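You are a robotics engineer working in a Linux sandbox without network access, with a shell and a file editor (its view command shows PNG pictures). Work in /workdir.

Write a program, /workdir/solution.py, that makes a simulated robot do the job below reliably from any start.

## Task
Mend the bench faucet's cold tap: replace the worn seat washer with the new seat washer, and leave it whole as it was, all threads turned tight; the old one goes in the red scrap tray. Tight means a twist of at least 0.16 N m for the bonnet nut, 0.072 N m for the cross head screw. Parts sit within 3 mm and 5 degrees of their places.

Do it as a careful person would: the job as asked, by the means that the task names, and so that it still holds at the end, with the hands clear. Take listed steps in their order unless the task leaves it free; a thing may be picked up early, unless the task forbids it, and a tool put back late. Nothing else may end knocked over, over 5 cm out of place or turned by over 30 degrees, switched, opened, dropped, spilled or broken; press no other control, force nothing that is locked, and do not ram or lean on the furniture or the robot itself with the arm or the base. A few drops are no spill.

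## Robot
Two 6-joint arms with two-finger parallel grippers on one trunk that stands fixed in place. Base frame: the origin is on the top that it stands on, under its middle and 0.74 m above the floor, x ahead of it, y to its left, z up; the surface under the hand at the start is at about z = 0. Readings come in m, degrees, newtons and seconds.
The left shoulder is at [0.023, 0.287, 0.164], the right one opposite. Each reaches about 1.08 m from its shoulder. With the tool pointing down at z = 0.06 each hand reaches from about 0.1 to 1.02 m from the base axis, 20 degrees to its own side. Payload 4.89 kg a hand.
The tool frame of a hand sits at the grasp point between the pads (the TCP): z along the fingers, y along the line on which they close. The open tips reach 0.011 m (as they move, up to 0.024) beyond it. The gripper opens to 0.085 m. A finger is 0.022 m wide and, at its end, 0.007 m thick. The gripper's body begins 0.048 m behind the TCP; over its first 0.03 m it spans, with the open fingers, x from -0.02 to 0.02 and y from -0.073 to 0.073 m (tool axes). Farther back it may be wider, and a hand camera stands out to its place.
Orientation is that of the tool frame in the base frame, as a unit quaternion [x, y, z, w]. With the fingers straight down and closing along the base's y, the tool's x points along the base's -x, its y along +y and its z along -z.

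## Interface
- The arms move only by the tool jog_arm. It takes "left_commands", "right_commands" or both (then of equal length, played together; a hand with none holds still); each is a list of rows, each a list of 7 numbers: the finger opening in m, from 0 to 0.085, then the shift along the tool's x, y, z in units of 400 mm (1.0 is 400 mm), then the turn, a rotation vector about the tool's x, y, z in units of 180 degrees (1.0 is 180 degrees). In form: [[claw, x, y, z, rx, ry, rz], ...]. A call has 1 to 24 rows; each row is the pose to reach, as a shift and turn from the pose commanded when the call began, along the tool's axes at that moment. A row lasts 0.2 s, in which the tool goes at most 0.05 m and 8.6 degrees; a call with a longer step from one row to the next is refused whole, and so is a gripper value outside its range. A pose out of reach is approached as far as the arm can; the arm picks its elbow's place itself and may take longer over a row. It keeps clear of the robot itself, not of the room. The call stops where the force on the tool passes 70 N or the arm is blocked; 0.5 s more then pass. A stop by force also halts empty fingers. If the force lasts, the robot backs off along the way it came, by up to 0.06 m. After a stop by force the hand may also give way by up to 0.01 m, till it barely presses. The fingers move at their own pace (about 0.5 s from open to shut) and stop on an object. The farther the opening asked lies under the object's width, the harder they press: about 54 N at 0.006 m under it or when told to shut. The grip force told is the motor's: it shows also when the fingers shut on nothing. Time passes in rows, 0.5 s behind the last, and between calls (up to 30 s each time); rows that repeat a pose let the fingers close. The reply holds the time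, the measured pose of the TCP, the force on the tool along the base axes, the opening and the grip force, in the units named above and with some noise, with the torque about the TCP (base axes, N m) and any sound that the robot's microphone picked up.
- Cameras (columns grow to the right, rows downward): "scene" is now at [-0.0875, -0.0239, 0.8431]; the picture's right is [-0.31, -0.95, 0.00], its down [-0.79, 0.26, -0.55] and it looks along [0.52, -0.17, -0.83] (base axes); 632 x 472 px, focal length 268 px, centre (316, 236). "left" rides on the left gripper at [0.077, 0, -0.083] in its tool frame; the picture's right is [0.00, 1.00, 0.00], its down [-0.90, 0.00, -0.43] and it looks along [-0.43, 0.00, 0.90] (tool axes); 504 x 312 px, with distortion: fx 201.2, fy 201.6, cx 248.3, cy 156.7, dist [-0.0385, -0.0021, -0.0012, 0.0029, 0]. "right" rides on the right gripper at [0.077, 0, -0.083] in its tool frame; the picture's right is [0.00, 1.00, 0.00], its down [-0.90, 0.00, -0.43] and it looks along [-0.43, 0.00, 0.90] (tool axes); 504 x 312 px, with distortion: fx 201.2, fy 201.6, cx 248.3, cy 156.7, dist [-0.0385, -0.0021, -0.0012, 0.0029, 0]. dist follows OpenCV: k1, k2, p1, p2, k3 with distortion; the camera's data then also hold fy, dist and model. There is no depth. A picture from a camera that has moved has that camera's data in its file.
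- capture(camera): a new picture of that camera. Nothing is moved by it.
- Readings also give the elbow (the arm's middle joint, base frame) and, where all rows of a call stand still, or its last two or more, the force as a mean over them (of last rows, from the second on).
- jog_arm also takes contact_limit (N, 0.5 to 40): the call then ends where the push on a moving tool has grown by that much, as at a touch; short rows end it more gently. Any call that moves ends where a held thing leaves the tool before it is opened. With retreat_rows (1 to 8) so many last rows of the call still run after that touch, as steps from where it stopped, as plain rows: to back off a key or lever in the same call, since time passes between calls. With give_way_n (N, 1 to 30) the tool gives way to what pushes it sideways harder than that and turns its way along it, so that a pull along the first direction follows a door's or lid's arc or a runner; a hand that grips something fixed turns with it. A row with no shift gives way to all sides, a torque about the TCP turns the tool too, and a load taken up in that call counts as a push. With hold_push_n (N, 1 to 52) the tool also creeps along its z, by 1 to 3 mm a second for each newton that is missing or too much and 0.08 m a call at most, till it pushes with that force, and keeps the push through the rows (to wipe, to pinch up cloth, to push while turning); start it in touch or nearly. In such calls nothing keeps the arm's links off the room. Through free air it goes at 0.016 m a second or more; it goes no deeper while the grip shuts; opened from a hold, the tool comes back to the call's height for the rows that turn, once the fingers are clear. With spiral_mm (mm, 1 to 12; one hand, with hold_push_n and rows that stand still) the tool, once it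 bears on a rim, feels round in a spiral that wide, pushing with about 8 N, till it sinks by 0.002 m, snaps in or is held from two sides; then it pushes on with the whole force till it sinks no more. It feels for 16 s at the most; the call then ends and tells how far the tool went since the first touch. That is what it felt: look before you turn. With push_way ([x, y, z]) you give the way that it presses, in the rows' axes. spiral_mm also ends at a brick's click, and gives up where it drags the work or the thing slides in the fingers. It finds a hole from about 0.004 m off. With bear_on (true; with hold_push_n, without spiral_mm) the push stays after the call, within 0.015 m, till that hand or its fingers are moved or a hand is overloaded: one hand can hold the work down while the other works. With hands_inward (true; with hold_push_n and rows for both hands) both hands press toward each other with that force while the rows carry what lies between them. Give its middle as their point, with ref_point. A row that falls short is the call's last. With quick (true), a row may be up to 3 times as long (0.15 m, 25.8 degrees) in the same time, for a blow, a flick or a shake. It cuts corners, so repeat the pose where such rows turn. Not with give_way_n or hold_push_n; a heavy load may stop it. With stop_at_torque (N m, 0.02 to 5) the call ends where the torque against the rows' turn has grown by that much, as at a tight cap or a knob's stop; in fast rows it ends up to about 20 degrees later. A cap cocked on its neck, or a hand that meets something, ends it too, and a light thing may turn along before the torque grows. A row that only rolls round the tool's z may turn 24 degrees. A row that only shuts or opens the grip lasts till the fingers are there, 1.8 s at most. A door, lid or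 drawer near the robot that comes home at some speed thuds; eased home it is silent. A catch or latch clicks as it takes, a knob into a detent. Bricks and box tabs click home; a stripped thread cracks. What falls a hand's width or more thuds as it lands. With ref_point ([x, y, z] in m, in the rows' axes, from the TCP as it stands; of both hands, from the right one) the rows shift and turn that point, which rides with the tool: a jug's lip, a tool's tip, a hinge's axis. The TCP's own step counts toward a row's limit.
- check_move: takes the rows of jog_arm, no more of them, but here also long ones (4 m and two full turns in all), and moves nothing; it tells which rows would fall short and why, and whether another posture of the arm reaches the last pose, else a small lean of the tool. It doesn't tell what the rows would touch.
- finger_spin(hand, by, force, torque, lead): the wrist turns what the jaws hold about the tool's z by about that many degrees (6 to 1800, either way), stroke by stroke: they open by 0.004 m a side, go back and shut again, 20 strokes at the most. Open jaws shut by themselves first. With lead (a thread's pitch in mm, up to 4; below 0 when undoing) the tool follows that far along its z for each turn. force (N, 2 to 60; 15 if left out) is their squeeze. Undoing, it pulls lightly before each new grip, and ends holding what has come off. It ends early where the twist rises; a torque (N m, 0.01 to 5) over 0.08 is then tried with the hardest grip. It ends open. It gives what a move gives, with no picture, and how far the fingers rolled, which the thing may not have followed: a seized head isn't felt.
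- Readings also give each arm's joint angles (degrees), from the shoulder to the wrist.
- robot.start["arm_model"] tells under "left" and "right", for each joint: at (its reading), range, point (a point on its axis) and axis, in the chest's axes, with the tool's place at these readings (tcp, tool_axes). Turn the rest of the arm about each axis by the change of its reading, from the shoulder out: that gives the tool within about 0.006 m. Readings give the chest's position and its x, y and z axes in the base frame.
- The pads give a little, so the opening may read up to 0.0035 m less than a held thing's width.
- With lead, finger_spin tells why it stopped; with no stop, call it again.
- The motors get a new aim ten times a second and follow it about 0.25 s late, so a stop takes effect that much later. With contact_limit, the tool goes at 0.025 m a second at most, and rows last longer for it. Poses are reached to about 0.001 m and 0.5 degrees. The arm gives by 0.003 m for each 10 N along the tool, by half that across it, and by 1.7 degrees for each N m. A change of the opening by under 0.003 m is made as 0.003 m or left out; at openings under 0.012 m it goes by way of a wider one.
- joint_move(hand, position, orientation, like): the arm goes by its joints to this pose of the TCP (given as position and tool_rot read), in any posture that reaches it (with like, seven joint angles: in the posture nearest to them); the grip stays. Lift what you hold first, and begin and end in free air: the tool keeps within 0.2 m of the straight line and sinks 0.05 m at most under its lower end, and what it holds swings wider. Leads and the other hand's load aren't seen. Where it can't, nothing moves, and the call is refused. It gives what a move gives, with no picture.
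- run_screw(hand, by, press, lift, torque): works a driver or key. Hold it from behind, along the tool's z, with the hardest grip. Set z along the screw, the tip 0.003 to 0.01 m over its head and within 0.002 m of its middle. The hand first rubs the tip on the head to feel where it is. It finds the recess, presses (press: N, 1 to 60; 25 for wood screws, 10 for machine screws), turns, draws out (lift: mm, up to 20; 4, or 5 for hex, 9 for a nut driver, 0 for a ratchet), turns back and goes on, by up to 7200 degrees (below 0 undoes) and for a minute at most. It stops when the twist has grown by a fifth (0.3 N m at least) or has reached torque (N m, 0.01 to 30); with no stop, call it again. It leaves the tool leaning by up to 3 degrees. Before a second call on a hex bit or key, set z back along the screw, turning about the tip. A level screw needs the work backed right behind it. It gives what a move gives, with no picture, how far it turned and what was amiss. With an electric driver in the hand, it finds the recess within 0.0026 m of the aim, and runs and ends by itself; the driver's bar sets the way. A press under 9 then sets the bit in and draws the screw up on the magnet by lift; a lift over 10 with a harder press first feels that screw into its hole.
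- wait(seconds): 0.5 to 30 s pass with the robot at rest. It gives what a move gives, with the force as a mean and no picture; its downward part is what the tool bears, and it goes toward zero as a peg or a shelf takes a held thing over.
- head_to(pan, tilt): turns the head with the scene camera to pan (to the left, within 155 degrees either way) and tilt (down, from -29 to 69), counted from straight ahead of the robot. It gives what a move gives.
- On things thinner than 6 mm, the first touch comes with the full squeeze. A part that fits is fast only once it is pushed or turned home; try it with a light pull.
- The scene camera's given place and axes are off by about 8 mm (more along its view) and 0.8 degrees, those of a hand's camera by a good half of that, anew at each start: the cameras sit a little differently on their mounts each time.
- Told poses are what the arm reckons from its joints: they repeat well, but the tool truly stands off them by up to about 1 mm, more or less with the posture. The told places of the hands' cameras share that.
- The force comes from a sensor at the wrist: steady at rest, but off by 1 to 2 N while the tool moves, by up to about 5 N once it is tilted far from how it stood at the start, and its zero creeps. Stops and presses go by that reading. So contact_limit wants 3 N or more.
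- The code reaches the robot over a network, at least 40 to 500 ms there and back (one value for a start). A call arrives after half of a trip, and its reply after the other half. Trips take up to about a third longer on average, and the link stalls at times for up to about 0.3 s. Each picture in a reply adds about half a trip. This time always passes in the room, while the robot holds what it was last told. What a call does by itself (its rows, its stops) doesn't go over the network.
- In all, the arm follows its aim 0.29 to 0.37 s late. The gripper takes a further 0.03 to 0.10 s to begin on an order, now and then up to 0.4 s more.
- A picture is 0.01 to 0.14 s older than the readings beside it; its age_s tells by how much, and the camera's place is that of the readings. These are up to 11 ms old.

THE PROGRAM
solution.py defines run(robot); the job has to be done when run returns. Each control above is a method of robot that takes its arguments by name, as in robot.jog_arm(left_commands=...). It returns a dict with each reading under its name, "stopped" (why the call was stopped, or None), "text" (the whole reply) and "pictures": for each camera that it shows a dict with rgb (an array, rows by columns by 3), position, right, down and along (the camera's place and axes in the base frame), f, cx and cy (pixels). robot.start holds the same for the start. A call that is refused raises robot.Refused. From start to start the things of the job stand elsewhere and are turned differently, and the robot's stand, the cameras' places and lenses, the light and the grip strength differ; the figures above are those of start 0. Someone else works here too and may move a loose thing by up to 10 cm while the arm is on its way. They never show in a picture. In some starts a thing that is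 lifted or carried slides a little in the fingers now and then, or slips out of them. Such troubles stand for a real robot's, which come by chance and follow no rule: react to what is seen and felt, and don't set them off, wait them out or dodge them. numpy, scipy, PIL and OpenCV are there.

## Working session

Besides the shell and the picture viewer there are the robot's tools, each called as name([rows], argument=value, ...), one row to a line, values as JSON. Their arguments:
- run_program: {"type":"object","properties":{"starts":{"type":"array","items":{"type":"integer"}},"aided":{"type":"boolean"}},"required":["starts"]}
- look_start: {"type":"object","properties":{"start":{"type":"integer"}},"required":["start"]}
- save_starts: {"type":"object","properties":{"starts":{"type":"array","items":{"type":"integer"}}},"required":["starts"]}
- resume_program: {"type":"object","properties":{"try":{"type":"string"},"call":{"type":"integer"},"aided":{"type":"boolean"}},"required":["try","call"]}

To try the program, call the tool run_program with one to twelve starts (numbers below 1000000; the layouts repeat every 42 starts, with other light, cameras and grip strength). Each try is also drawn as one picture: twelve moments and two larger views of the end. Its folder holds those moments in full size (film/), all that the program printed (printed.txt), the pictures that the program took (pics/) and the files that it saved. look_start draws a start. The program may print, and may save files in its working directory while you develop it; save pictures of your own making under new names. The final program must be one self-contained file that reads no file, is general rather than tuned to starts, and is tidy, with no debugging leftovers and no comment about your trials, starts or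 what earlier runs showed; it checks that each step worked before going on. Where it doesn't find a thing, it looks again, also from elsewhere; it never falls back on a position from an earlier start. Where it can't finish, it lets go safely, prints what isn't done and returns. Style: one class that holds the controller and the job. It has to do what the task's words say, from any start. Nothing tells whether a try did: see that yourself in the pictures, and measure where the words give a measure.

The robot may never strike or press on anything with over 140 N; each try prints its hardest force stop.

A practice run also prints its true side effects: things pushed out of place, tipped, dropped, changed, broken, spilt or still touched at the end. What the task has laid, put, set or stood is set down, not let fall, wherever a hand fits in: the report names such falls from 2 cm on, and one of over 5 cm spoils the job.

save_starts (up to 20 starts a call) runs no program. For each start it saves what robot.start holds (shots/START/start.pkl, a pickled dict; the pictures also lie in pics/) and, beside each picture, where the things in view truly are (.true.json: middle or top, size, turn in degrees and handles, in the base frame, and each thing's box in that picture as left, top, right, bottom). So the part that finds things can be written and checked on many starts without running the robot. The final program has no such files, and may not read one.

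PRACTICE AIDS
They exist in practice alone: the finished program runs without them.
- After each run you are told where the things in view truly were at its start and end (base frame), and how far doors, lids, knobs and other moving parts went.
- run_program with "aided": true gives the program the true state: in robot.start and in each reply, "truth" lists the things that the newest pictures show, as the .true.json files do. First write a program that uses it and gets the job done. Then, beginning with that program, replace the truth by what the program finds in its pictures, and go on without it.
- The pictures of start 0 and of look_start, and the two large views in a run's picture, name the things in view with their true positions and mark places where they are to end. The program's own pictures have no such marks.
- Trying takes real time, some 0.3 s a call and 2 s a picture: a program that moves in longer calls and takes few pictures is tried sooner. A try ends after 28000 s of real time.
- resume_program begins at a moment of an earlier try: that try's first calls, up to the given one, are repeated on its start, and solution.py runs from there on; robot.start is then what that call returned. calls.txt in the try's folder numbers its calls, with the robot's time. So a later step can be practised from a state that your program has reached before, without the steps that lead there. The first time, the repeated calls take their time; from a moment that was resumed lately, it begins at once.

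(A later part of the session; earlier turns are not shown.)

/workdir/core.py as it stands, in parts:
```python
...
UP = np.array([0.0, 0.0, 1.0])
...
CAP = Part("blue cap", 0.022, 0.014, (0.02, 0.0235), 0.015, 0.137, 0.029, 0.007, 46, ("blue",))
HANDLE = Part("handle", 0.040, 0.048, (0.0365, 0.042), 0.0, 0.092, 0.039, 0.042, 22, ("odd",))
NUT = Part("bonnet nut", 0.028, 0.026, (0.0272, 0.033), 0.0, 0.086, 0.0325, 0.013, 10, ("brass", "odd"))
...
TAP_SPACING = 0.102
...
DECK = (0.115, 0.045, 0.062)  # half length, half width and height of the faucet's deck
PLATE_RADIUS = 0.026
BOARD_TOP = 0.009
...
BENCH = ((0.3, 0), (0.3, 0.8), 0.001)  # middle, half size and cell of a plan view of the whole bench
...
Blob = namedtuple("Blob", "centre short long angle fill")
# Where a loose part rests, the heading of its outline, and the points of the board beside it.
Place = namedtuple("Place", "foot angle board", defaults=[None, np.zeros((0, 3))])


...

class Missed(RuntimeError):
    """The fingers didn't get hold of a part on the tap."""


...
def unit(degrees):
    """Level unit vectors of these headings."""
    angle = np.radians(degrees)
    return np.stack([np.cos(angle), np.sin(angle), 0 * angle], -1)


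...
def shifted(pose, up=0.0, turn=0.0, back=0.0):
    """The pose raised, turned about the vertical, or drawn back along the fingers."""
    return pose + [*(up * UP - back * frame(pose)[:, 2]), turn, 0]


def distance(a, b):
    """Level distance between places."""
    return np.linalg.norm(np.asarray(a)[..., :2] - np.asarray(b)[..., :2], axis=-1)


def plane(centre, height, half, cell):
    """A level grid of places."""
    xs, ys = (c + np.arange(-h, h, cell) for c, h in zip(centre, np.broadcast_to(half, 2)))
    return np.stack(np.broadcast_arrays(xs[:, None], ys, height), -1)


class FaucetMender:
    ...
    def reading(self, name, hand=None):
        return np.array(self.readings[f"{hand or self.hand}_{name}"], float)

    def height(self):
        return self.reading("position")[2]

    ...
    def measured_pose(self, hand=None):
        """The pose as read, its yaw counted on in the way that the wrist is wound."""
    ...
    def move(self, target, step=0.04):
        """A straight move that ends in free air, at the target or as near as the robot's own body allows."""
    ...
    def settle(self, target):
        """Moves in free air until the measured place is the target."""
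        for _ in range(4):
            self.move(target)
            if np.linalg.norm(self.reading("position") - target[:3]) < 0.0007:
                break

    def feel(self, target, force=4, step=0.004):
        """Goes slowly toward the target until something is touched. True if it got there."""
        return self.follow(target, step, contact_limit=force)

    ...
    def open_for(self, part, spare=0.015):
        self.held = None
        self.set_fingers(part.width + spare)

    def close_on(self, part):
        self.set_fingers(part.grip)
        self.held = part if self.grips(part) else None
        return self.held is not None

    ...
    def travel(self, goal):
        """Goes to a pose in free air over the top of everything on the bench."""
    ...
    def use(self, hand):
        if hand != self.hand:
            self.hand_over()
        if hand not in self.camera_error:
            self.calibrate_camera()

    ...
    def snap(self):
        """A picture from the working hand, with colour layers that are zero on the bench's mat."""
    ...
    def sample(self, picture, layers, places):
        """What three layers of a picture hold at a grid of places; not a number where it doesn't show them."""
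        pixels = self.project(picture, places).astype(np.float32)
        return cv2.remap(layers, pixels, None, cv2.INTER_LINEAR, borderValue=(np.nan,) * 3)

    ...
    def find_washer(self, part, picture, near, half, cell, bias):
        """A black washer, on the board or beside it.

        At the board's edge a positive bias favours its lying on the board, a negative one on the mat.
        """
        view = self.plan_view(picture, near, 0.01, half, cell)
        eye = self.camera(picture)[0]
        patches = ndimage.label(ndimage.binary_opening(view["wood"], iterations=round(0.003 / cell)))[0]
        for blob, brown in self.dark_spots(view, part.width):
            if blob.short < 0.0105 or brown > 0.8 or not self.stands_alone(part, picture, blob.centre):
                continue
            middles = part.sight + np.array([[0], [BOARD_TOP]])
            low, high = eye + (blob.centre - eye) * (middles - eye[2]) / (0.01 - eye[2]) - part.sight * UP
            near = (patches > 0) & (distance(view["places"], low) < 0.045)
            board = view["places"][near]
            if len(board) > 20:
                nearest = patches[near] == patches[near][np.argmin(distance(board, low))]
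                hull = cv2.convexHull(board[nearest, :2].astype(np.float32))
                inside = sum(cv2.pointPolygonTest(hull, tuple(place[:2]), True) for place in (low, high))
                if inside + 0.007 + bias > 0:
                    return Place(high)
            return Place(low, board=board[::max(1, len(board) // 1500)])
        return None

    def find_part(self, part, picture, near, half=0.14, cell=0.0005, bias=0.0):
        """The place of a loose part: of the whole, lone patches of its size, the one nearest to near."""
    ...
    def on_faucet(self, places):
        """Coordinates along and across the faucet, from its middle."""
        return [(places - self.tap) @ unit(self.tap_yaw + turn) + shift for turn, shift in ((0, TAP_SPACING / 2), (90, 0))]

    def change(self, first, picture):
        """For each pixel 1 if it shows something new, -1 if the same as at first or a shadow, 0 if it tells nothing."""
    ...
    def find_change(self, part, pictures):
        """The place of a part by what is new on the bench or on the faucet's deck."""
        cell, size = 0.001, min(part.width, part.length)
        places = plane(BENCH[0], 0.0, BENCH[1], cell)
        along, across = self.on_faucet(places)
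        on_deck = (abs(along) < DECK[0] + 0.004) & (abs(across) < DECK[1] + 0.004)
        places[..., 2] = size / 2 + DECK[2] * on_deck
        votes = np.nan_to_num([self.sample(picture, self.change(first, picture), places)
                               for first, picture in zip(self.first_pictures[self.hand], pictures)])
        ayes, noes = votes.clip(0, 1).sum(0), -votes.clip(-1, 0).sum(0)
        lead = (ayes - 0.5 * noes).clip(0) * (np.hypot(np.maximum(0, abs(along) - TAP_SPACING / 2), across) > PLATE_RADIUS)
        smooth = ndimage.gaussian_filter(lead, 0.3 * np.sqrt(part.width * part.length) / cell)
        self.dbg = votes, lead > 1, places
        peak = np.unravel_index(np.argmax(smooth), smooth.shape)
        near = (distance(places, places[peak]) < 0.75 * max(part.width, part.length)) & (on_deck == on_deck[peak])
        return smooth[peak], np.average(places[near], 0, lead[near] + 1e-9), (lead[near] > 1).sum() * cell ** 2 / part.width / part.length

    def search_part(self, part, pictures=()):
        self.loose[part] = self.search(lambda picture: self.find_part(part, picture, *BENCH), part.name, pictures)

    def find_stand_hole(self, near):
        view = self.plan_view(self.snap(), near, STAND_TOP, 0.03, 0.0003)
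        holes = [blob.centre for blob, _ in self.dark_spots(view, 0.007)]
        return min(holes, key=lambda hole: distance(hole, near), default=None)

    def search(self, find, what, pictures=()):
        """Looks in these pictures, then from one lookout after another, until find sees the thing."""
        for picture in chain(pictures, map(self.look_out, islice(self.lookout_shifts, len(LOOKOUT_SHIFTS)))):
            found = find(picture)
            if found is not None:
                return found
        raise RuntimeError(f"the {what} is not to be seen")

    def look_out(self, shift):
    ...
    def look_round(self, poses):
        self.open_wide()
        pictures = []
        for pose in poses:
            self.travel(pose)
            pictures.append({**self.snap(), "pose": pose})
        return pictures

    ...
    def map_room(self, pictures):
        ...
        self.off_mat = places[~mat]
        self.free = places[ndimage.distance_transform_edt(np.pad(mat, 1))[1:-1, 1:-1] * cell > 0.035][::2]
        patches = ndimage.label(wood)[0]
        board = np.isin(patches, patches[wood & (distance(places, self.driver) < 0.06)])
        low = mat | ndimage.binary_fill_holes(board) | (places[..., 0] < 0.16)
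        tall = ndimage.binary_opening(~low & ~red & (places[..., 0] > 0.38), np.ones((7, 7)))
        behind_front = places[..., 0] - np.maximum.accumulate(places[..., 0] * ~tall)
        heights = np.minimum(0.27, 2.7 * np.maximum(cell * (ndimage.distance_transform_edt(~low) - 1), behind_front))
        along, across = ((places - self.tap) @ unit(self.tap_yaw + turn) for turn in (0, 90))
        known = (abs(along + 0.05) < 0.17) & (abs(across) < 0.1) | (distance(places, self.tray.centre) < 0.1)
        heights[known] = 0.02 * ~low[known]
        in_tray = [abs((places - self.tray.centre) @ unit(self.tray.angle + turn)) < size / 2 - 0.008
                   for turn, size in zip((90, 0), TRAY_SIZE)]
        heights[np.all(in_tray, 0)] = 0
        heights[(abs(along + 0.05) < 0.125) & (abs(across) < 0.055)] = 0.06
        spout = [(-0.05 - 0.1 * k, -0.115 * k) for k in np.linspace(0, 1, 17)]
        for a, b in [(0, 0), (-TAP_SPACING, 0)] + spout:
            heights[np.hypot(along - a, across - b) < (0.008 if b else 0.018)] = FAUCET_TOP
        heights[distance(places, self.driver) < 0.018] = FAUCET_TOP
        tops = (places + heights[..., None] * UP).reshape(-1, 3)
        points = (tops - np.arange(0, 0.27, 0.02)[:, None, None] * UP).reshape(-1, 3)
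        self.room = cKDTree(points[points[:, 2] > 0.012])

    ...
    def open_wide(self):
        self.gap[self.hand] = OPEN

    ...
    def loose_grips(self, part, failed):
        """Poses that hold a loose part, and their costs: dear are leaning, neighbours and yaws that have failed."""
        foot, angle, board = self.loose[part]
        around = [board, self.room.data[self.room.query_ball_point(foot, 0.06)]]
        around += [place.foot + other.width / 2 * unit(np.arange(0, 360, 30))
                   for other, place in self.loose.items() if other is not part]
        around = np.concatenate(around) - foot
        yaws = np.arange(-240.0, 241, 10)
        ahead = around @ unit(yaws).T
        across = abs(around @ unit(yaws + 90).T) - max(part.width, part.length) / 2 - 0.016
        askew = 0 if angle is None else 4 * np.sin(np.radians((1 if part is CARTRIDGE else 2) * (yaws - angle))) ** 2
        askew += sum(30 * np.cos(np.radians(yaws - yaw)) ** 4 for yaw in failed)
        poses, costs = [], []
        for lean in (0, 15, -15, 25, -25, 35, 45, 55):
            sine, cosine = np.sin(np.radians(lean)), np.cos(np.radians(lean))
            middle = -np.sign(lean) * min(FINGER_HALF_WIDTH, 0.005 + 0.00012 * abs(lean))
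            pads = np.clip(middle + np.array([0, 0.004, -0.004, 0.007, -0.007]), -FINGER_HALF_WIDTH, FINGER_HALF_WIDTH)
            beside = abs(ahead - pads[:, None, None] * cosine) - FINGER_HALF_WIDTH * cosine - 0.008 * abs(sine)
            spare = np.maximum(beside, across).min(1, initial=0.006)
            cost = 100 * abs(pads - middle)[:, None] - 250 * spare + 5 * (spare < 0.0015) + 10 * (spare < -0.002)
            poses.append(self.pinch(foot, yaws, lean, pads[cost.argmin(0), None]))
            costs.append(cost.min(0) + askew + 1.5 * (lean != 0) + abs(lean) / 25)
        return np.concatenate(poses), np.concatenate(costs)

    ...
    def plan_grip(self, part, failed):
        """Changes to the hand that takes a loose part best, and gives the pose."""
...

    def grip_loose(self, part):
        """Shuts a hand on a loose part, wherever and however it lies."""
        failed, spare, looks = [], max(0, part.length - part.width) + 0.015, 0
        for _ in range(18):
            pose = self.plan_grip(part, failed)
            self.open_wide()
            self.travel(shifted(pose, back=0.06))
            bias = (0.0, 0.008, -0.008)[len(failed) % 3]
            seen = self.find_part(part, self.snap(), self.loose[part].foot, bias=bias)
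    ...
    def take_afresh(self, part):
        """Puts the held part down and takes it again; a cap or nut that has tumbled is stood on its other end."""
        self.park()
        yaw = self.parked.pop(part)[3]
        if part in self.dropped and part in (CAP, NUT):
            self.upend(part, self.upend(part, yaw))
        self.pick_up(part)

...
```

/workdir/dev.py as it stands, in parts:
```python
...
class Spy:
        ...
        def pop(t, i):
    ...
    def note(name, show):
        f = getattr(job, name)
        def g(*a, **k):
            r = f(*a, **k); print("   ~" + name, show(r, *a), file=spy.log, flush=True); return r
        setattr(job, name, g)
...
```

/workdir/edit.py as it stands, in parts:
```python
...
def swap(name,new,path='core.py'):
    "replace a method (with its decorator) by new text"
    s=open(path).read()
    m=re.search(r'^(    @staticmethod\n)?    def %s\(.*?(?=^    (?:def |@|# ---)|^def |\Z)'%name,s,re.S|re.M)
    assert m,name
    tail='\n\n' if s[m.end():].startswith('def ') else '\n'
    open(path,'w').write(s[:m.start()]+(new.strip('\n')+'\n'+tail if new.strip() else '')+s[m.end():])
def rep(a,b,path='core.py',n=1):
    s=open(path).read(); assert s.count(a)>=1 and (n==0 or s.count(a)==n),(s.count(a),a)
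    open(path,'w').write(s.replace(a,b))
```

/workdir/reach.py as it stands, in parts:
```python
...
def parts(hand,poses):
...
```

```bash
cd /workdir && cat dev.py && cat build.py && cat hook_slip.py && cat edit.py && cat replay.py && cat v/ch1.py && cat v/scr2.py && cat hook_data.py
```

```text
# ======================================================================= dev harness
import pickle, os, traceback, time as _time
RESUME = @RESUME@


class Spy:
    """Logs every call and what the truth shows."""
    def __init__(s, robot):
        s.robot, s.start, s.Refused = robot, robot.start, robot.Refused
        s.n, s.job, s.true, s.inhand = 0, None, {}, None
        s.log = open("x_log.txt", "w")
        s.watch(robot.start)
    def say(s, *a):
        print(*a); print(*a, file=s.log, flush=True)
    def watch(s, reply):
        j = s.job
        for o in reply.get("truth") or []:
            if "centre" not in o: continue
            c = np.array(o["centre"]); old = s.true.get(o["name"]); s.true[o["name"]] = o
            if j is None or f"{j.hand}_position" not in reply and old is None: continue
            r = reply if f"{j.hand}_position" in reply else j.readings
            R = Rotation.from_quat(r[f"{j.hand}_tool_rot"]).as_matrix()
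            rel = R.T @ (c - r[f"{j.hand}_position"])
            near = np.hypot(*rel[:2]) < 0.016 and 0 < rel[2] < 0.115
            if old is not None and not near and (np.linalg.norm(c - old["centre"]) > (0.0015 if o["name"] == "bench faucet" else 0.0035) or abs(o.get("tilt", 0) - old.get("tilt", 0)) > 10):
                if o["name"] in ("bench faucet", "faucet parts board", "red scrap tray", "red shop towel", "faucet leaflet") or np.linalg.norm(c - old["centre"]) > 0.008:
                    print("   ~moved", s.n, o["name"], old["centre"], "->", o["centre"], "yaw", old.get("yaw"), o.get("yaw"), "tilt", o.get("tilt"), file=s.log, flush=True)
            if near and j.held and j.held.name.split()[-1] in o["name"] and (j.held.name[:3] in o["name"] or "washer" not in o["name"]):
                now = (o["name"], rel, o.get("tilt"))
                if s.inhand is None or s.inhand[0] != now[0] or np.linalg.norm(s.inhand[1] - rel) > 0.0019 or abs(s.inhand[2] - now[2]) > 2:
                    print("   ~held", s.n, o["name"], (rel * 1000).round(1), "tilt", o.get("tilt"), "(SLID)" if s.inhand and s.inhand[0] == now[0] else "", file=s.log, flush=True)
                    s.inhand = now
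        if j is not None and not j.held: s.inhand = None
    def __getattr__(s, name):
        f = getattr(s.robot, name)
        def call(**k):
            reply = f(**k); s.n += 1
            j = s.job; h = j.hand
            who = "<".join(x.name for x in traceback.extract_stack()[:-1][::-1] if x.name not in ("jog", "follow", "work", "do_step", "g", "pull", "slip_jog", "run", "<module>") and not x.name.startswith(("_run", "run_", "<")))
            if name == "check_move":
                if "short" in reply["text"]: print("%3d check: short %s | %s" % (s.n, who[:60], " ".join(l for l in reply["text"].split("\n") if "short" in l)[:260]), file=s.log, flush=True)
                return reply
            if f"{h}_position" in reply:
                old = j.readings; j.readings = reply; p = j.measured_pose(); j.readings = old
                print("%3d %6.1f %s %7.1f %7.1f %6.1f %6.1f %5.1f F %5.1f %5.1f %5.1f Tz %5.2f g %4.1f %2.0fN %s %s %s" % (s.n, reply["time_s"], h[0], *(p[:3] * 1000), *p[3:], *reply[h + "_force"], reply[h + "_torque"][2], reply[h + "_finger_gap"] * 1000, reply[h + "_gripper_force"], who[:60], reply.get("heard") or "", "STOP" if reply["stopped"] else ""), file=s.log, flush=True)
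                st = reply["stopped"] or ""
                if st and "changed by as much" not in st and "torque" not in st: s.say("   !!", s.n, st[:200])
                if "out of reach" in reply["text"]: s.say("   !!", s.n, [l for l in reply["text"].split("\n") if "out of reach" in l][0][:200])
            else:
                print("%3d %s %s" % (s.n, name, who[:60]), file=s.log, flush=True)
            s.watch(reply)
            return reply
        return call


def run(robot):
    np.set_printoptions(suppress=True, precision=4, linewidth=150)
    spy = Spy(robot)
    job = FaucetMender(spy)
    if RESUME:
        saved = pickle.load(open(RESUME, "rb")); spy.n = saved.pop("n"); spy.true = saved.pop("true")
        parts = {p.name: p for p in globals().values() if isinstance(p, Part)}
        saved["loose"] = {n: Place(v[0]) for n, v in saved["loose"].items()}
        saved["dropped"] = [parts[n] for n in saved.get("dropped", [])]
        for k in ("parked", "fitted_yaw", "loose"): saved[k] = {parts[n]: v for n, v in saved[k].items()}
        for k in ("tray",): saved[k] = saved[k] and Blob(*saved[k])
        saved["held"] = parts.get(saved["held"]); saved["todo"] = job.todo[-saved["todo"]:]
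        for ps in saved.get("first_pictures", {}).values():
            for p in ps: p["layers"] = p["layers"].astype(np.float32)
        job.__dict__.update(saved); job.resync()
    spy.job = job

    class Todo(list):
        def pop(t, i):
            done = list.pop(t, i)
            T = lambda n: np.array(spy.true[n]["centre"]) if n in spy.true else np.full(3, np.nan)
            note = ""
            if done[1] in ("survey", "find_axis", "take_off_nut", "refit_nut"):
                note = "worker %s tap-true %s" % (job.worker, ((job.tap - T("fluted cold handle" if done[1] in ("survey", "find_axis") else "cold stem cartridge"))[:2] * 1000).round(1))
            if done[1] in ("take_off_handle", "tighten_screw"): note = "tip %s" % (job.tip * 1000).round(1)
            print("== call %d t %.0f done: %s %s" % (spy.n, job.readings["time_s"], done[0], note), file=spy.log, flush=True)
            d = {k: v for k, v in job.__dict__.items() if k not in ("robot", "readings", "lookout_shifts") and not callable(v)}
            for k in ("parked", "fitted_yaw"): d[k] = {p.name: v for p, v in d[k].items()}
            d["tray"] = tuple(d["tray"]); d["loose"] = {p.name: tuple(v) for p, v in d["loose"].items()}
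            d["dropped"] = [p.name for p in d["dropped"]]
            d["first_pictures"] = d["first_pictures"] and {h: [{k: v.astype(np.float16) if k == "layers" else v for k, v in p.items() if k != "rgb"} for p in ps] for h, ps in d["first_pictures"].items()}
            d.update(held=job.held and job.held.name, todo=len(t), n=spy.n, true=spy.true)
            pickle.dump(d, open("x_ck%d.pkl" % spy.n, "wb"))
    job.todo = Todo(job.todo)
    def note(name, show):
        f = getattr(job, name)
        def g(*a, **k):
            r = f(*a, **k); print("   ~" + name, show(r, *a), file=spy.log, flush=True); return r
        setattr(job, name, g)
    def seen(r, part, *a):
        t = [o for n, o in spy.true.items() if part.name.split()[-1] in n and (part.name[:3] in n or "washer" not in n)]
        return "%s %s true %s tilt %s yaw %s" % (part.name, r and "%s angle %.0f n=%d err %.1f" % (r.foot, r.angle or 0, len(r.board), 1000 * distance(r.foot, t[0]["centre"]) if t else -1), t and t[0]["centre"], t and t[0].get("tilt"), t and t[0].get("yaw"))
    note("find_part", seen)
    note("press_home", lambda r, part: "%s %s %.1f" % (part.name, r, 1000 * (job.height() - 0.012 - FITS[part].top - FINGER_REACH)))
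    plain_pull = job.pull_free
    def pull():
        if job.held in (CAP, CARTRIDGE, WORN_WASHER):
            z0, pose, last = job.height(), job.pose.copy(), 0
            for f in range(6, 28, 3):
                job.follow(np.r_[pose[:2], z0 + f * GIVE, pose[3:]], step=0.001)
                now = -job.reading("force")[2]
                if now < 0.4 * f: break
                last = now
            print("   ~pull", job.held.name, "held at %.0f" % last, file=spy.log, flush=True)
        return plain_pull()
    job.pull_free = pull
    @HOOK@
    job.work()
import sys
core=open('core.py').read()
if len(sys.argv)>1 and sys.argv[1]=='final': open('solution.py','w').write(core)
else:
    res=repr('/workdir/'+sys.argv[1]) if len(sys.argv)>1 and sys.argv[1]!='-' else 'None'
    hook=open(sys.argv[2]).read().strip().replace('\n','\n    ') if len(sys.argv)>2 else 'pass'
    open('solution.py','w').write(core+open('dev.py').read().replace('@RESUME@',res).replace('@HOOK@',hook))
rng = np.random.default_rng(SEED + int(1e4 * abs(robot.start["left_position"][0] + robot.start["right_position"][1])))
pool = [CAP, NUT, CARTRIDGE, CAP, NUT, CARTRIDGE, NEW_WASHER, WORN_WASHER]
targets = {pool[k] for k in rng.choice(len(pool), 2, replace=False)}
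plain_jog = job.jog
def slip_jog(rows, **o):
    rows = np.array(rows, float); part = job.held
    if part in targets and np.abs(rows[-1, 1:4]).max() * 0.4 > 0.025 and rng.random() < 0.17:
        targets.remove(part)
        k = int(rng.integers(len(rows) - 1)); rows = rows[:k + 2]; rows[k:, 0] = job.reading("finger_gap") + 0.005
        job.readings = spy.jog_arm(**{job.hand + "_commands": rows.tolist()}, **o); job.resync()
        job.held = None; job.gap[job.hand] = rows[-1, 0]
        spy.say("   practice drop", spy.n, part.name, job.pose[:3].round(3), "from tap %.3f" % distance(job.pose, job.tap))
        raise Dropped(part)
    return plain_jog(rows, **o)
job.jog = slip_jog
import re
def swap(name,new,path='core.py'):
    "replace a method (with its decorator) by new text"
    s=open(path).read()
    m=re.search(r'^(    @staticmethod\n)?    def %s\(.*?(?=^    (?:def |@|# ---)|^def |\Z)'%name,s,re.S|re.M)
    assert m,name
    tail='\n\n' if s[m.end():].startswith('def ') else '\n'
    open(path,'w').write(s[:m.start()]+(new.strip('\n')+'\n'+tail if new.strip() else '')+s[m.end():])
def rep(a,b,path='core.py',n=1):
    s=open(path).read(); assert s.count(a)>=1 and (n==0 or s.count(a)==n),(s.count(a),a)
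    open(path,'w').write(s.replace(a,b))
import pickle,json,glob,re,numpy as np,cv2
import core
from core import *
np.set_printoptions(suppress=True,precision=4,linewidth=160)
class Still:
    Refused=ValueError
    def __init__(s): s.start=pickle.load(open('shots/0/start.pkl','rb'))
    def capture(s,camera): return {'pictures':{camera:s.next}}
def job(ck):
    j=FaucetMender(Still()); saved=pickle.load(open(ck,'rb')); saved.pop('n'); j.true=saved.pop('true')
    parts={p.name:p for p in vars(core).values() if isinstance(p,Part)}
    saved['loose']={n:Place(v[0]) for n,v in saved.get('loose',{}).items()}
    for k in ("parked","fitted_yaw","loose"): saved[k]={parts[n]:v for n,v in saved[k].items()}
    saved['tray']=Blob(*saved['tray'][:5])
    saved['held']=parts.get(saved['held']); saved.pop('todo'); j.__dict__.update(saved); return j
def pic(j,f):
    d=json.load(open(f[:-4]+'.json')); d={k:(np.array(v) if isinstance(v,list) else v) for k,v in d.items()}
    d['rgb']=cv2.imread(f)[...,::-1].copy(); j.hand=re.search('(left|right)',f.split('/')[-1]).group(1); j.robot.next=d
    return j.snap()
def show(view,keys=('wood','mat')):
    l=np.clip(np.exp(view['light'])*110,0,255).astype(np.uint8); im=np.dstack([l,l,l])
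    for k,c in zip(keys,(2,1,0)): im[view[k],c]=255
    return im
import sys,time; sys.path.insert(0,'.')
from replay import *
from multiprocessing import Pool
parts={p.name:p for p in vars(core).values() if isinstance(p,Part)}
SCREW=parts.get('screw') or Part("screw",0.009,0.015,(0,1),0,0,0,0.004,0)
KEY={'blue cap':'blue button cap','handle':'fluted cold handle','bonnet nut':'bonnet nut','cartridge':'cold stem cartridge','worn washer':'worn seat washer','screwdriver':'short cross screwdriver','screw':'cross head screw'}
def load(st):
    d=pickle.load(open('runs/050_start%d/x_data.pkl'%st,'rb')); j=job(sorted(glob.glob('runs/050_start%d/x_ck*.pkl'%st),key=lambda f:int(f.split('ck')[1][:-4]))[2])
    j0=job(sorted(glob.glob('runs/050_start%d/x_ck*.pkl'%st),key=lambda f:int(f.split('ck')[1][:-4]))[0])
    j.hand=d['hand']; fix=lambda ps,**k:[{**p,'layers':p['layers'].astype(np.float32),'error':d['error'],**k} for p in ps]
    j.first_pictures={j.hand:fix(d['first'],loose=j0.loose)}
    return d,j,fix
def one(st):
    d,j,fix=load(st); out=[]
    for k,s in enumerate(d['samples']):
        if s['part']=='screwdriver': continue
        j.loose={parts[n]:Place(v[0]) for n,v in s['loose'].items()}
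        todo=[parts[s['part']]]+([SCREW] if s['part']=='handle' else [])
        for part in todo:
            if part is SCREW:
                if 'fluted cold handle' in s['true']: j.loose[HANDLE]=Place(np.array(s['true']['fluted cold handle']['centre'])*[1,1,0])
            elif k>1 and s['true'].get('cross head screw'): j.loose[SCREW]=Place(np.array(s['true']['cross head screw']['centre'])*[1,1,0])
            t=time.time(); r=j.find_change(part,fix(s['pictures'])); o=s['true'].get(KEY[part.name])
            out.append('%d %d %-11s %s true %s tilt %s err %s  %.1fs'%(st,k,part.name,r and ('%.1f %s share %.2f'%(r[0],r[1].round(3),r[2])),o and o['centre'],o and o.get('tilt'),r and o and '%.1f'%(1000*distance(r[1],o['centre'])),time.time()-t))
            votes,new,pl=j.dbg
            im=np.dstack([(votes>0).sum(0)*40,new*255,(votes<0).sum(0)*20]).clip(0,255).astype(np.uint8)
            cv2.imwrite('v/chv_%d_%d_%s.png'%(st,k,part.name.split()[-1]),im[...,::-1])
    return out
if __name__=='__main__':
    for o in Pool(2).map(one,[64,65,67,68,69,70,71,72,73,74]): print('\n'.join(o))
import sys; sys.path.insert(0,'.')
from replay import *
rows=[]
for st,n,c in [(64,292,(.447,-.034)),(64,297,(.447,-.034)),(64,301,(.447,-.034)),(69,314,(.391,.024)),(69,318,(.391,.024)),(70,286,(.488,-.01))]:
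    j=job(sorted(glob.glob('runs/050_start%d/x_ck*.pkl'%st),key=lambda f:int(f.split('ck')[1][:-4]))[2])
    p=pic(j,'runs/050_start%d/pics/%d_right.png'%(st,n)); pl=plane(c,0.003,0.025,0.0002)
    L=j.sample(p,p['layers'],pl)[:250,:250]; L=L-np.median(L,(0,1))*[1,1,1]
    g=lambda a,k:np.dstack([np.clip(128+a*k,0,255).astype(np.uint8)]*3)
    m=(L[...,0]+0.5*L[...,1]>0.13)
    rows.append(np.vstack([g(L[...,0],400),g(L[...,1],400),g(L[...,2],150),g(m*1.0,127)]))
cv2.imwrite('v/scr.png',np.hstack(rows))
rng = np.random.default_rng(5 + int(1e4 * abs(robot.start["left_position"][0] + robot.start["right_position"][1])))
samples = []
def drop_here(part):
    job.use(job.worker)
    for _ in range(30):
        r = rng.choice([rng.uniform(0.03, 0.06), rng.uniform(0.06, 0.25)])
        to = job.tap + r * unit(rng.uniform(0, 360))
        if part is DRIVER: to = job.tap + rng.choice([0, rng.uniform(0, 0.8)]) * (job.driver - job.tap) * [1, 1, 0]
        pose = pose_at(to, FAUCET_TOP + part.hang + (0.03 if part is not DRIVER or distance(to, job.tap) > 0 else -0.01), job.pose[3])
        if to[0] > 0.15 and job.route(pose): break
    job.travel(pose); job.held = None; job.set_fingers(OPEN); job.rise(0.06); robot.wait(seconds=2)
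    pictures = job.look_round([p["pose"] for p in job.first_pictures[job.hand]])
    slim = lambda ps: [{k: v.astype(np.float16) if k == "layers" else v for k, v in p.items()} for p in ps]
    samples.append(dict(part=part.name, true=dict(spy.true), pictures=slim(pictures), loose={p.name: tuple(v) for p, v in job.loose.items()}))
    pickle.dump(dict(samples=samples, first=slim(job.first_pictures[job.hand]), hand=job.hand, error=job.camera_error[job.hand], tap=job.tap, tap_yaw=job.tap_yaw, driver=job.driver), open("x_data.pkl", "wb"))
    name = [n for n in spy.true if part.name.split()[-1] in n and (part.name[:3] in n or "washer" not in n)]
    spy.say("   dropped", part.name, name and (spy.true[name[0]]["centre"], spy.true[name[0]].get("tilt")))
    if name: job.loose[part] = Place(np.array(spy.true[name[0]]["centre"]) * [1, 1, 0])
def screw_looks():
    o = spy.true.get("cross head screw")
    if o and o["centre"][2] < 0.02:
        for yaw in job.yaws_at(o["centre"], 0, 120):
            pose = pose_at(o["centre"], 0.07, yaw)
            if job.clearance_above(job.hand, pose)[0] > MARGIN and job.route(pose):
                job.travel(pose); job.snap(); spy.say("   screw look", spy.n, spy.true["cross head screw"])
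def last():
    job.take_driver(); drop_here(DRIVER)
job.park = lambda: drop_here(job.held)
job.last, job.screw_looks = last, screw_looks
job.todo[:] = job.todo[:5] + [("screw", "screw_looks", ())] + job.todo[5:8] + [("drop", "park", ()), ("last", "last", ())]
```

```bash
cd /workdir && ls runs | tail -40 && df -h /workdir | tail -1 && ls runs/051_start75 | head -30 && cat runs/051_start75/printed.txt
```

```text
047_start34
047_start36
047_start37
047_start39
047_start41
048_start0
048_start15
048_start26
048_start28
048_start29
048_start30
048_start35
048_start40
048_start60
048_start61
048_start63
048_start66
049_start60
050_start64
050_start65
050_start67
050_start68
050_start69
050_start70
050_start71
050_start72
050_start73
050_start74
051_start73
051_start75
051_start76
051_start77
051_start78
051_start79
051_start80
051_start81
051_start82
051_start83
051_start84
051_start85
/dev/vda        252G  8.1G   74G  10% /
calls.txt
film
film.png
pics
printed.txt
solution.py
x_ck110.pkl
x_ck256.pkl
x_ck302.pkl
x_ck325.pkl
x_ck339.pkl
x_ck348.pkl
x_ck415.pkl
x_ck440.pkl
x_ck466.pkl
x_ck528.pkl
x_ck552.pkl
x_ck666.pkl
x_ck693.pkl
x_ck696.pkl
x_ck7.pkl
x_ck72.pkl
x_ck92.pkl
x_log.txt
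   !! 362 stopped in row 10 (left hand): the held thing left the tool; the commanded pose is now the measured one
The cold tap has its new washer and is whole again.
```

```bash
cd /workdir && for d in runs/04[3-9]_* runs/05*; do s=$(grep -h -E "Stopped|practice drop|left the tool" $d/printed.txt | cut -c1-150 | tr '\n' '|'); [ -n "$s" ] && echo "$d $s"; done | cut -c1-420
```

```text
runs/043_start15 Stopped: the new washer can't be stood upright. Not done: lay the new washer ready; find the cold tap's axis; take off the cap; undo the screw and tak|
runs/043_start35 Stopped: the left arm fell short of its aim. Not done: lay the new washer ready; find the cold tap's axis; take off the cap; undo the screw and take o|
runs/043_start51 Stopped: the right arm was stopped: stopped in row 4 (right hand): the force on the tool passed its limit at 144 N (the readings are from after the st|
runs/043_start54    !! 282 stopped in row 5 (left hand): the held thing left the tool; the commanded pose is now the measured one|Stopped: the cartridge has left the fingers. Not done: pull the cartridge; put the worn washer in the scrap tray; drops.|
runs/046_start0 Stopped: there is no room for the new washer. Not done: lay the new washer ready; find the cold tap's axis; take off the cap; undo the screw and take |   practice drop 100 new washer [ 0.431 -0.005  0.151] from tap 0.140|
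runs/046_start15 Stopped: the new washer can't be stood upright. Not done: lay the new washer ready; find the cold tap's axis; take off the cap; undo the screw and tak|
runs/046_start17    practice drop 264 bonnet nut [ 0.414 -0.049  0.218] from tap 0.000|
runs/046_start19    practice drop 300 cartridge [ 0.37  -0.19   0.044] from tap 0.240|   practice drop 585 blue cap [ 0.37  -0.11   0.214] from tap 0.164|
runs/046_start26    practice drop 257 bonnet nut [ 0.308 -0.377  0.217] from tap 0.231|Stopped: the bonnet nut can't be gripped. Not done: pick up the bonnet nut, which has slipped out; pull the cartridge; take out the worn washer; put t|
runs/046_start29 Stopped: there is no room for the new washer. Not done: lay the new washer ready; find the cold tap's axis; take off the cap; undo the screw and take |
runs/046_start30    practice drop 91 blue cap [ 0.265 -0.215  0.214] from tap 0.078|Stopped: the blue cap is not to be seen. Not done: pick up the blue cap, which has slipped out; undo the screw and take off the handle; take off the b|
runs/046_start31    !! 218 stopped in row 12 (left hand): the held thing left the tool; the commanded pose is now the measured one|   practice drop 354 new washer [0.252 0.006 0.13 ] from tap 0.001|Stopped: the new washer is not to be seen. Not done: pick up the new washer, which has slipped out; fit the new washer; fit the cartridge; fit and tig|
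runs/046_start35    !! 246 stopped in row 7 (left hand): the held thing left the tool; the commanded pose is now the measured one|Stopped: the bonnet nut is not to be seen. Not done: pick up the bonnet nut, which has slipped out; pull the cartridge; take out the worn washer; put |
runs/046_start38    practice drop 153 blue cap [ 0.301 -0.066  0.213] from tap 0.000|
runs/046_start40    practice drop 387 cartridge [ 0.41  -0.14   0.058] from tap 0.168|   practice drop 458 bonnet nut [ 0.301 -0.096  0.217] from tap 0.066|Stopped: there is no room for the bonnet nut. Not done: pick up the bonnet nut, which has slipped out; fit and tighten the bonnet nut; fit the handle;|
runs/046_start51    practice drop 255 cartridge [ 0.206 -0.15   0.147] from tap 0.001|
runs/047_start28 Stopped: the new washer is not to be seen. Not done: survey the bench; lay the new washer ready; find the cold tap's axis; take off the cap; undo the |
runs/048_start0    practice drop 50 new washer [ 0.431 -0.017  0.04 ] from tap 0.142|   practice drop 218 blue cap [ 0.396 -0.022  0.214] from tap 0.107|Stopped: the blue cap is not to be seen. Not done: pick up the blue cap, which has slipped out; undo the screw and take off the handle; take off the b|
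runs/048_start15    practice drop 40 new washer [0.182 0.243 0.212] from tap 0.311|Stopped: the new washer is not on the tap. Not done: fit the new washer; fit the cartridge; fit and tighten the bonnet nut; fit the handle; tighten th|
runs/048_start26    practice drop 97 new washer [0.244 0.197 0.175] from tap 0.353|   practice drop 371 worn washer [ 0.24  -0.156  0.141] from tap 0.000|
runs/048_start28    practice drop 269 cartridge [0.25  0.039 0.049] from tap 0.257|Stopped: the cartridge is not to be seen. Not done: fit the cartridge; fit and tighten the bonnet nut; fit the handle; tighten the screw; fit the cap;|
runs/048_start29    practice drop 78 new washer [0.19  0.33  0.075] from tap 0.449|   !! 258 stopped in row 24 (left hand): the held thing left the tool; the commanded pose is now the measured one|Stopped: the screwdriver has slipped out of the fingers. Not done: undo the screw and take off the handle; take off the bonnet nut; pull the cartridge|
runs/048_start30    practice drop 95 blue cap [ 0.338 -0.242  0.214] from tap 0.000|   practice drop 290 bonnet nut [ 0.461 -0.47   0.036] from tap 0.259|Stopped: the new washer doesn't go home. Not done: fit the new washer; fit the cartridge; fit and tighten the bonnet nut; fit the handle; tighten the |
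runs/048_start35    practice drop 99 blue cap [0.312 0.096 0.214] from tap 0.000|
runs/048_start40    !! 219 stopped in row 5 (left hand): the held thing left the tool; the commanded pose is now the measured one|   practice drop 384 bonnet nut [ 0.32  -0.19   0.154] from tap 0.162|Stopped: the left arm has no clear way. Not done: pick up the bonnet nut, which has slipped out; pull the cartridge; take out the worn washer; put the|
runs/048_start60    practice drop 99 blue cap [ 0.221 -0.205  0.214] from tap 0.071|Stopped: the right arm has no clear way. Not done: pick up the blue cap, which has slipped out; undo the screw and take off the handle; take off the b|
runs/048_start61    practice drop 281 cartridge [ 0.371 -0.19   0.132] from tap 0.240|Stopped: the cartridge is not to be seen. Not done: pick up the cartridge, which has slipped out; take out the worn washer; put the worn washer in the|
runs/048_start63    practice drop 282 cartridge [0.352 0.062 0.212] from tap 0.119|
runs/048_start66    practice drop 144 blue cap [ 0.46  -0.42   0.054] from tap 0.227|   !! 323 stopped in row 10 (right hand): the held thing left the tool; the commanded pose is now the measured one|Stopped: the screwdriver has slipped out of the fingers. Not done: undo the screw and take off the handle; take off the bonnet nut; pull the cartridge|
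runs/049_start60 Stopped: the right arm has no clear way. Not done: up.|
runs/050_start73 Stopped: the driver doesn't get hold of the screw. Not done: undo the screw and take off the handle; screw; take off the bonnet nut; pull the cartridg|
runs/051_start75    !! 362 stopped in row 10 (left hand): the held thing left the tool; the commanded pose is now the measured one|
runs/051_start79    !! 80 stopped in row 6 (right hand): the held thing left the tool; the commanded pose is now the measured one|   !! 461 stopped in row 5 (right hand): the held thing left the tool; the commanded pose is now the measured one|
```

```bash
cd /workdir && time python v/ch1.py 2>&1 | cut -c1-170
```

```text
64 0 blue cap    5.7 [ 0.244 -0.267  0.007] share 2.00 true [0.245, -0.264, 0.007] tilt 180 err 2.9  0.7s
64 1 handle      3.2 [ 0.498 -0.454  0.02 ] share 1.24 true [0.493, -0.445, 0.02] tilt 90 err 10.3  0.6s
64 1 screw       1.2 [ 0.448 -0.034  0.004] share 0.35 true [0.447, -0.034, 0.004] tilt 77 err 1.5  0.5s
64 2 bonnet nut  4.1 [ 0.374 -0.187  0.075] share 0.79 true [0.375, -0.191, 0.075] tilt 0 err 4.0  0.5s
64 3 cartridge   5.1 [ 0.429 -0.182  0.011] share 1.29 true [0.429, -0.121, 0.009] tilt 103 err 60.5  0.5s
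64 4 worn washer 6.0 [ 0.431 -0.182  0.005] share 2.27 true [0.356, -0.165, 0.068] tilt 0 err 76.9  0.5s
65 0 blue cap    7.7 [0.417 0.088 0.007] share 2.24 true [0.417, 0.088, 0.007] tilt 180 err 0.5  0.7s
65 1 handle      1.6 [ 0.348 -0.016  0.082] share 0.46 true [0.343, -0.015, 0.086] tilt 0 err 5.0  0.8s
65 1 screw       0.5 [ 0.368 -0.03   0.066] share 0.17 true [0.332, -0.012, 0.112] tilt 96 err 40.2  0.6s
65 2 bonnet nut  4.5 [ 0.275 -0.019  0.075] share 1.01 true [0.271, -0.02, 0.075] tilt 0 err 4.3  0.7s
65 3 cartridge   3.4 [ 0.226 -0.089  0.01 ] share 0.42 true [0.227, -0.09, 0.021] tilt 0 err 1.6  0.8s
65 4 worn washer 6.3 [0.381 0.037 0.005] share 1.90 true [0.381, 0.036, 0.007] tilt 90 err 0.5  0.6s
67 0 blue cap    4.0 [0.007 0.348 0.007] share 1.41 true [0.008, 0.346, 0.011] tilt 90 err 2.2  0.8s
67 1 handle      1.8 [0.405 0.032 0.02 ] share 0.56 true [0.325, 0.006, 0.209] tilt 0 err 84.2  0.8s
67 1 screw       4.3 [0.4   0.031 0.005] share 2.01 true [0.282, 0.001, 0.133] tilt 0 err 122.1  0.7s
67 2 bonnet nut  6.4 [ 0.462 -0.086  0.013] share 1.67 true None tilt None err None  0.7s
67 3 cartridge   6.1 [ 0.463 -0.087  0.011] share 1.51 true None tilt None err None  0.7s
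67 4 worn washer 7.0 [ 0.461 -0.088  0.006] share 2.27 true None tilt None err None  0.6s
68 0 blue cap    5.6 [ 0.284 -0.152  0.069] share 1.60 true [0.284, -0.15, 0.069] tilt 0 err 1.7  0.7s
68 1 handle      0.9 [ 0.285 -0.152  0.082] share 0.20 true [0.236, -0.11, 0.208] tilt 0 err 64.1  0.7s
68 1 screw       2.4 [ 0.29  -0.147  0.067] share 1.45 true [0.241, -0.156, 0.133] tilt 0 err 49.8  0.6s
68 2 bonnet nut  5.6 [ 0.093 -0.291  0.013] share 1.60 true [0.241, -0.156, 0.099] tilt 0 err 200.2  0.7s
68 3 cartridge   5.4 [ 0.091 -0.292  0.011] share 1.47 true None tilt None err None  0.7s
68 4 worn washer 6.5 [ 0.098 -0.287  0.006] share 2.13 true None tilt None err None  0.6s
69 0 blue cap    5.8 [ 0.475 -0.171  0.007] share 2.29 true [0.472, -0.171, 0.011] tilt 90 err 2.7  0.7s
69 1 handle      2.2 [ 0.439 -0.187  0.02 ] share 0.48 true [0.443, -0.177, 0.02] tilt 90 err 10.9  0.8s
69 1 screw       1.5 [0.395 0.024 0.004] share 0.27 true [0.391, 0.024, 0.004] tilt 77 err 4.0  0.6s
69 2 bonnet nut  1.1 [0.021 0.134 0.013] share 0.56 true [0.026, 0.138, 0.014] tilt 90 err 6.0  0.7s
69 3 cartridge   1.7 [ 0.217 -0.172  0.073] share 0.33 true [0.22, -0.169, 0.071] tilt 103 err 4.3  0.7s
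69 4 worn washer 7.8 [ 0.165 -0.262  0.006] share 2.27 true [0.219, -0.182, 0.069] tilt 90 err 96.5  0.6s
70 0 blue cap    0.3 [ 0.397 -0.151  0.007] share 0.06 true [0.387, -0.154, 0.019] tilt 180 err 10.6  0.5s
70 1 handle      4.1 [ 0.489 -0.033  0.02 ] share 0.88 true [0.49, -0.036, 0.02] tilt 90 err 2.9  0.6s
70 1 screw       0.1 [ 0.33  -0.728  0.004] share 0.00 true [0.488, -0.01, 0.004] tilt 76 err 734.7  0.5s
70 2 bonnet nut  4.6 [ 0.441 -0.147  0.013] share 1.55 true [0.439, -0.148, 0.013] tilt 180 err 2.2  0.5s
70 3 cartridge   2.7 [ 0.448 -0.206  0.01 ] share 0.46 true [0.447, -0.206, 0.021] tilt 0 err 1.2  0.5s
70 4 worn washer 0.8 [ 0.465 -0.165  0.006] share 0.34 true [0.458, -0.163, 0.007] tilt 90 err 7.5  0.5s
71 0 blue cap    4.0 [ 0.266 -0.149  0.069] share 1.33 true [0.266, -0.147, 0.069] tilt 0 err 1.6  0.6s
71 1 handle      4.1 [ 0.179 -0.181  0.02 ] share 0.96 true [0.179, -0.181, 0.02] tilt 90 err 0.5  0.6s
71 1 screw       2.8 [ 0.264 -0.153  0.066] share 1.39 true [0.105, -0.028, 0.004] tilt 77 err 202.9  0.5s
71 2 bonnet nut  5.4 [ 0.325 -0.218  0.013] share 1.52 true [0.325, -0.216, 0.013] tilt 180 err 1.6  0.5s
71 3 cartridge   2.8 [ 0.48  -0.015  0.011] share 0.99 true [0.479, -0.017, 0.009] tilt 103 err 2.0  0.5s
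71 4 worn washer 4.9 [ 0.352 -0.04   0.005] share 1.77 true [0.352, -0.04, 0.006] tilt 0 err 0.7  0.5s
72 0 blue cap    4.4 [ 0.166 -0.264  0.007] share 1.98 true [0.166, -0.262, 0.007] tilt 0 err 1.6  0.6s
72 1 handle      2.8 [ 0.458 -0.245  0.02 ] share 0.56 true [0.381, -0.243, 0.209] tilt 0 err 76.9  0.6s
72 1 screw       5.9 [ 0.466 -0.245  0.004] share 2.93 true [0.339, -0.242, 0.133] tilt 0 err 126.9  0.5s
72 2 bonnet nut  4.5 [ 0.461 -0.244  0.013] share 1.35 true None tilt None err None  0.5s
72 3 cartridge   4.5 [ 0.462 -0.244  0.011] share 1.43 true [0.457, -0.311, 0.009] tilt 103 err 66.9  0.5s
72 4 worn washer 5.9 [ 0.463 -0.244  0.005] share 2.27 true [0.355, -0.296, 0.068] tilt 0 err 119.9  0.5s
73 0 blue cap    5.9 [ 0.364 -0.153  0.007] share 2.61 true [0.367, -0.151, 0.007] tilt 180 err 3.5  0.5s
74 0 blue cap    1.8 [ 0.51  -0.047  0.007] share 1.32 true [0.507, -0.044, 0.011] tilt 90 err 4.4  0.7s
74 1 handle      0.8 [0.289 0.064 0.082] share 0.28 true [0.287, 0.065, 0.086] tilt 0 err 2.1  0.7s
74 1 screw       0.2 [0.283 0.035 0.066] share 0.04 true [0.287, 0.065, 0.104] tilt 0 err 29.8  0.6s
74 2 bonnet nut  3.7 [ 0.006 -0.076  0.013] share 0.57 true [-0.009, -0.079, 0.013] tilt 180 err 15.7  0.6s
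74 3 cartridge   4.8 [0.203 0.111 0.011] share 0.76 true [0.199, 0.112, 0.009] tilt 103 err 4.1  0.6s
74 4 worn washer 1.9 [0.352 0.136 0.068] share 0.74 true [0.325, 0.215, 0.019] tilt 90 err 83.9  0.6s
real	0m20.373s
user	0m33.265s
sys	0m2.532s
```

```bash
cd /workdir && cp core.py old/core_pre052.py && cat > v/e1.py <<'EOF'
import sys; sys.path.insert(0,'.')
from edit import *
rep('''# Where a loose part rests, the heading of its outline, and the points of the board beside it.
Place = namedtuple("Place", "foot angle board", defaults=[None, np.zeros((0, 3))])
''','''# Where a loose part rests, the heading of its outline, and the points of a low edge beside it.
# rough: it was found as a change in the pictures, and may rest on something flat of unknown height.
Place = namedtuple("Place", "foot angle edge rough", defaults=[None, np.zeros((0, 3)), False])
''')
rep('''class Missed(RuntimeError):''','''class NotSeen(RuntimeError):
    """No picture shows the thing."""

    def __init__(self, what):
        super().__init__(f"the {what} is not to be seen")


class Missed(RuntimeError):''')
rep('''        raise RuntimeError(f"the {what} is not to be seen")
''','''        raise NotSeen(what)
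''')
rep("return Place(low, board=board[","return Place(low, edge=board[")
swap('find_change','''
    def find_change(self, part):
        """The rough place of a part: what is new on the bench or on the faucet's deck since the first pictures."""
        self.use(next(iter(self.first_pictures), self.hand))
        firsts = self.first_pictures[self.hand]
        pictures = self.look_round([first["pose"] for first in firsts])
        middle, half, cell = BENCH
        places, sight = plane(middle, 0.0, half, cell), min(part.width, part.length) / 2 * UP
        along, across = self.on_faucet(places)
        on_deck = (abs(along) < DECK[0] + 0.004) & (abs(across) < DECK[1] + 0.004)
        off_plates = np.hypot(np.maximum(0, abs(along) - TAP_SPACING / 2), across) - PLATE_RADIUS
        places[on_deck, 2] = DECK[2]
        votes = np.nan_to_num([self.sample(picture, self.change(first, picture), places + sight)
                               for first, picture in zip(firsts, pictures)])
        lead = np.maximum(votes, votes / 2).sum(0).clip(0) * (off_plates > 0)
        smooth = ndimage.gaussian_filter(lead, 0.3 * np.sqrt(part.width * part.length) / cell)
        peak = np.unravel_index(np.argmax(smooth), smooth.shape)
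        if smooth[peak] < 0.7:
            raise NotSeen(part.name)
        near = (distance(places, places[peak]) < 0.75 * max(part.width, part.length)) & (on_deck == on_deck[peak])
        return Place(np.average(places[near], 0, lead[near] + 1e-9), None, places[abs(off_plates) < cell / 2], True)
''')
swap('search_part','''
    def search_part(self, part, pictures=()):
        """Finds a loose part by its looks or by what has changed; that comes first for one that was dropped."""
        self.loose.pop(part, None)
        ways = [lambda: self.search(lambda picture: self.find_part(part, picture, *BENCH), part.name, pictures),
                lambda: self.find_change(part)]
        first, second = ways[::-1] if part in self.dropped else ways
        try:
            self.loose[part] = first()
        except NotSeen:
            self.loose[part] = second()
''')
rep('''        foot, angle, board = self.loose[part]
        around = [board, self.room.data[self.room.query_ball_point(foot, 0.06)]]
''','''        foot, angle, edge, _ = self.loose[part]
        room = self.room.data[self.room.query_ball_point(foot, 0.06)]
        around = [edge, room[room[:, 2] > foot[2]]]
''')
swap('grip_loose','''
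    def look_closely(self, part, bias):
        """The place of the part under the hand. A rough place stands unless the picture betters it."""
        place = self.loose[part]
        seen = self.find_part(part, self.snap(), place.foot, bias=bias)
        if not place.rough:
            return seen
        return seen._replace(rough=True) if seen and distance(seen.foot, place.foot) < 0.025 else place

    def shut_at(self, part, pose, back):
        """Feels in along the fingers to the pose and shuts. If that gives no grip, draws back again."""
        place, spare = self.loose[part], max(0, part.length - part.width) + 0.015
        self.open_for(part, spare)
        self.settle(shifted(pose, back=back))
        with suppress(OutOfReach):
            self.feel(pose)
        short = np.linalg.norm(self.reading("position") - pose[:3])
        if place.rough and 0.002 < short < 0.013:
            self.move(shifted(self.measured_pose(), up=0.002))
            self.loose[part], short = place._replace(foot=place.foot + (self.height() - pose[2]) * UP), 0
        if short > 0.004 or not self.close_on(part):
            self.open_for(part, spare)
            self.move(shifted(self.measured_pose(), back=back), step=0.015)

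    def grip_loose(self, part):
        """Shuts a hand on a loose part, wherever and however it lies."""
        failed, looks = [], 0
        for _ in range(18):
            pose, before = self.plan_grip(part, failed), self.loose[part]
            back = 0.06 + max(0, before.foot[2] - BOARD_TOP)
            self.open_wide()
            self.travel(shifted(pose, back=back))
            seen = self.look_closely(part, (0.0, 0.008, -0.008)[len(failed) % 3])
            if seen:
                if distance(seen.foot, before.foot) > 0.02:
                    failed, looks = [], 0
                self.loose[part], hand, looks = seen, self.hand, looks + 1
                looked_from, pose = pose, self.plan_grip(part, failed)
                changed = distance(pose, looked_from) > 0.012 or any(abs(pose - looked_from)[3:] > 10)
                if hand != self.hand or changed and looks < 3:
                    continue
                if changed:
                    self.travel(shifted(pose, back=back))
                self.shut_at(part, pose, back - 0.005)
                if self.held:
                    return
                looks = 0
            failed.append(pose[3])
            if not seen or seen.rough:
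                self.search_part(part)
        raise RuntimeError(f"the {part.name} can't be gripped")
''')
rep('''        along, across = ((places - self.tap) @ unit(self.tap_yaw + turn) for turn in (0, 90))
        known = (abs(along + 0.05) < 0.17) & (abs(across) < 0.1)''','''        along, across = self.on_faucet(places)
        known = (abs(along) < 0.17) & (abs(across) < 0.1)''')
rep('''        heights[(abs(along + 0.05) < 0.125) & (abs(across) < 0.055)] = 0.06
        spout = [(-0.05 - 0.1 * k, -0.115 * k) for k in np.linspace(0, 1, 17)]
        for a, b in [(0, 0), (-TAP_SPACING, 0)] + spout:
''','''        heights[(abs(along) < DECK[0] + cell) & (abs(across) < DECK[1] + cell)] = DECK[2] - 0.002
        spout = [(-0.1 * k, -0.115 * k) for k in np.linspace(0, 1, 17)]
        for a, b in [(TAP_SPACING / 2, 0), (-TAP_SPACING / 2, 0)] + spout:
''')
rep("part in (CAP, NUT):","part in (CAP, NUT, HANDLE):")
rep("a cap or nut that has tumbled is stood on its other end","a cap, nut or handle that has tumbled is turned over")
# harness
rep('''for p in ps: p["layers"] = p["layers"].astype(np.float32)''','''for p in ps: p["layers"] = p["layers"].astype(np.float32); p["loose"] = {parts[n]: Place(v) for n, v in p["loose"].items()}''','dev.py')
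rep('''{k: v.astype(np.float16) if k == "layers" else v for k, v in p.items() if k != "rgb"}''','''{k: v.astype(np.float16) if k == "layers" else {a.name: b.foot for a, b in v.items()} if k == "loose" else v for k, v in p.items() if k != "rgb"}''','dev.py')
rep("len(r.board)","len(r.edge)",'dev.py')
rep('''    note("find_part", seen)
''','''    note("find_part", seen); note("find_change", seen)
''','dev.py')
EOF
python v/e1.py && python -c "import core" && grep -n "board" core.py | head -30; python v/scr2.py
```

```text
582:        """A black washer, on the board or beside it.
584:        At the board's edge a positive bias favours its lying on the board, a negative one on the mat.
595:            board = view["places"][near]
596:            if len(board) > 20:
597:                nearest = patches[near] == patches[near][np.argmin(distance(board, low))]
598:                hull = cv2.convexHull(board[nearest, :2].astype(np.float32))
602:            return Place(low, edge=board[::max(1, len(board) // 1500)])
752:        board = np.isin(patches, patches[wood & (distance(places, self.driver) < 0.06)])
753:        low = mat | ndimage.binary_fill_holes(board) | (places[..., 0] < 0.16)
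1263:        boards = [blob for blob in self.blobs(view, view["wood"], 0.15) if distance(blob.centre, self.driver) < 0.12]
1264:        self.driver_yaw = boards[0].angle + 90 if boards else 0.0
```

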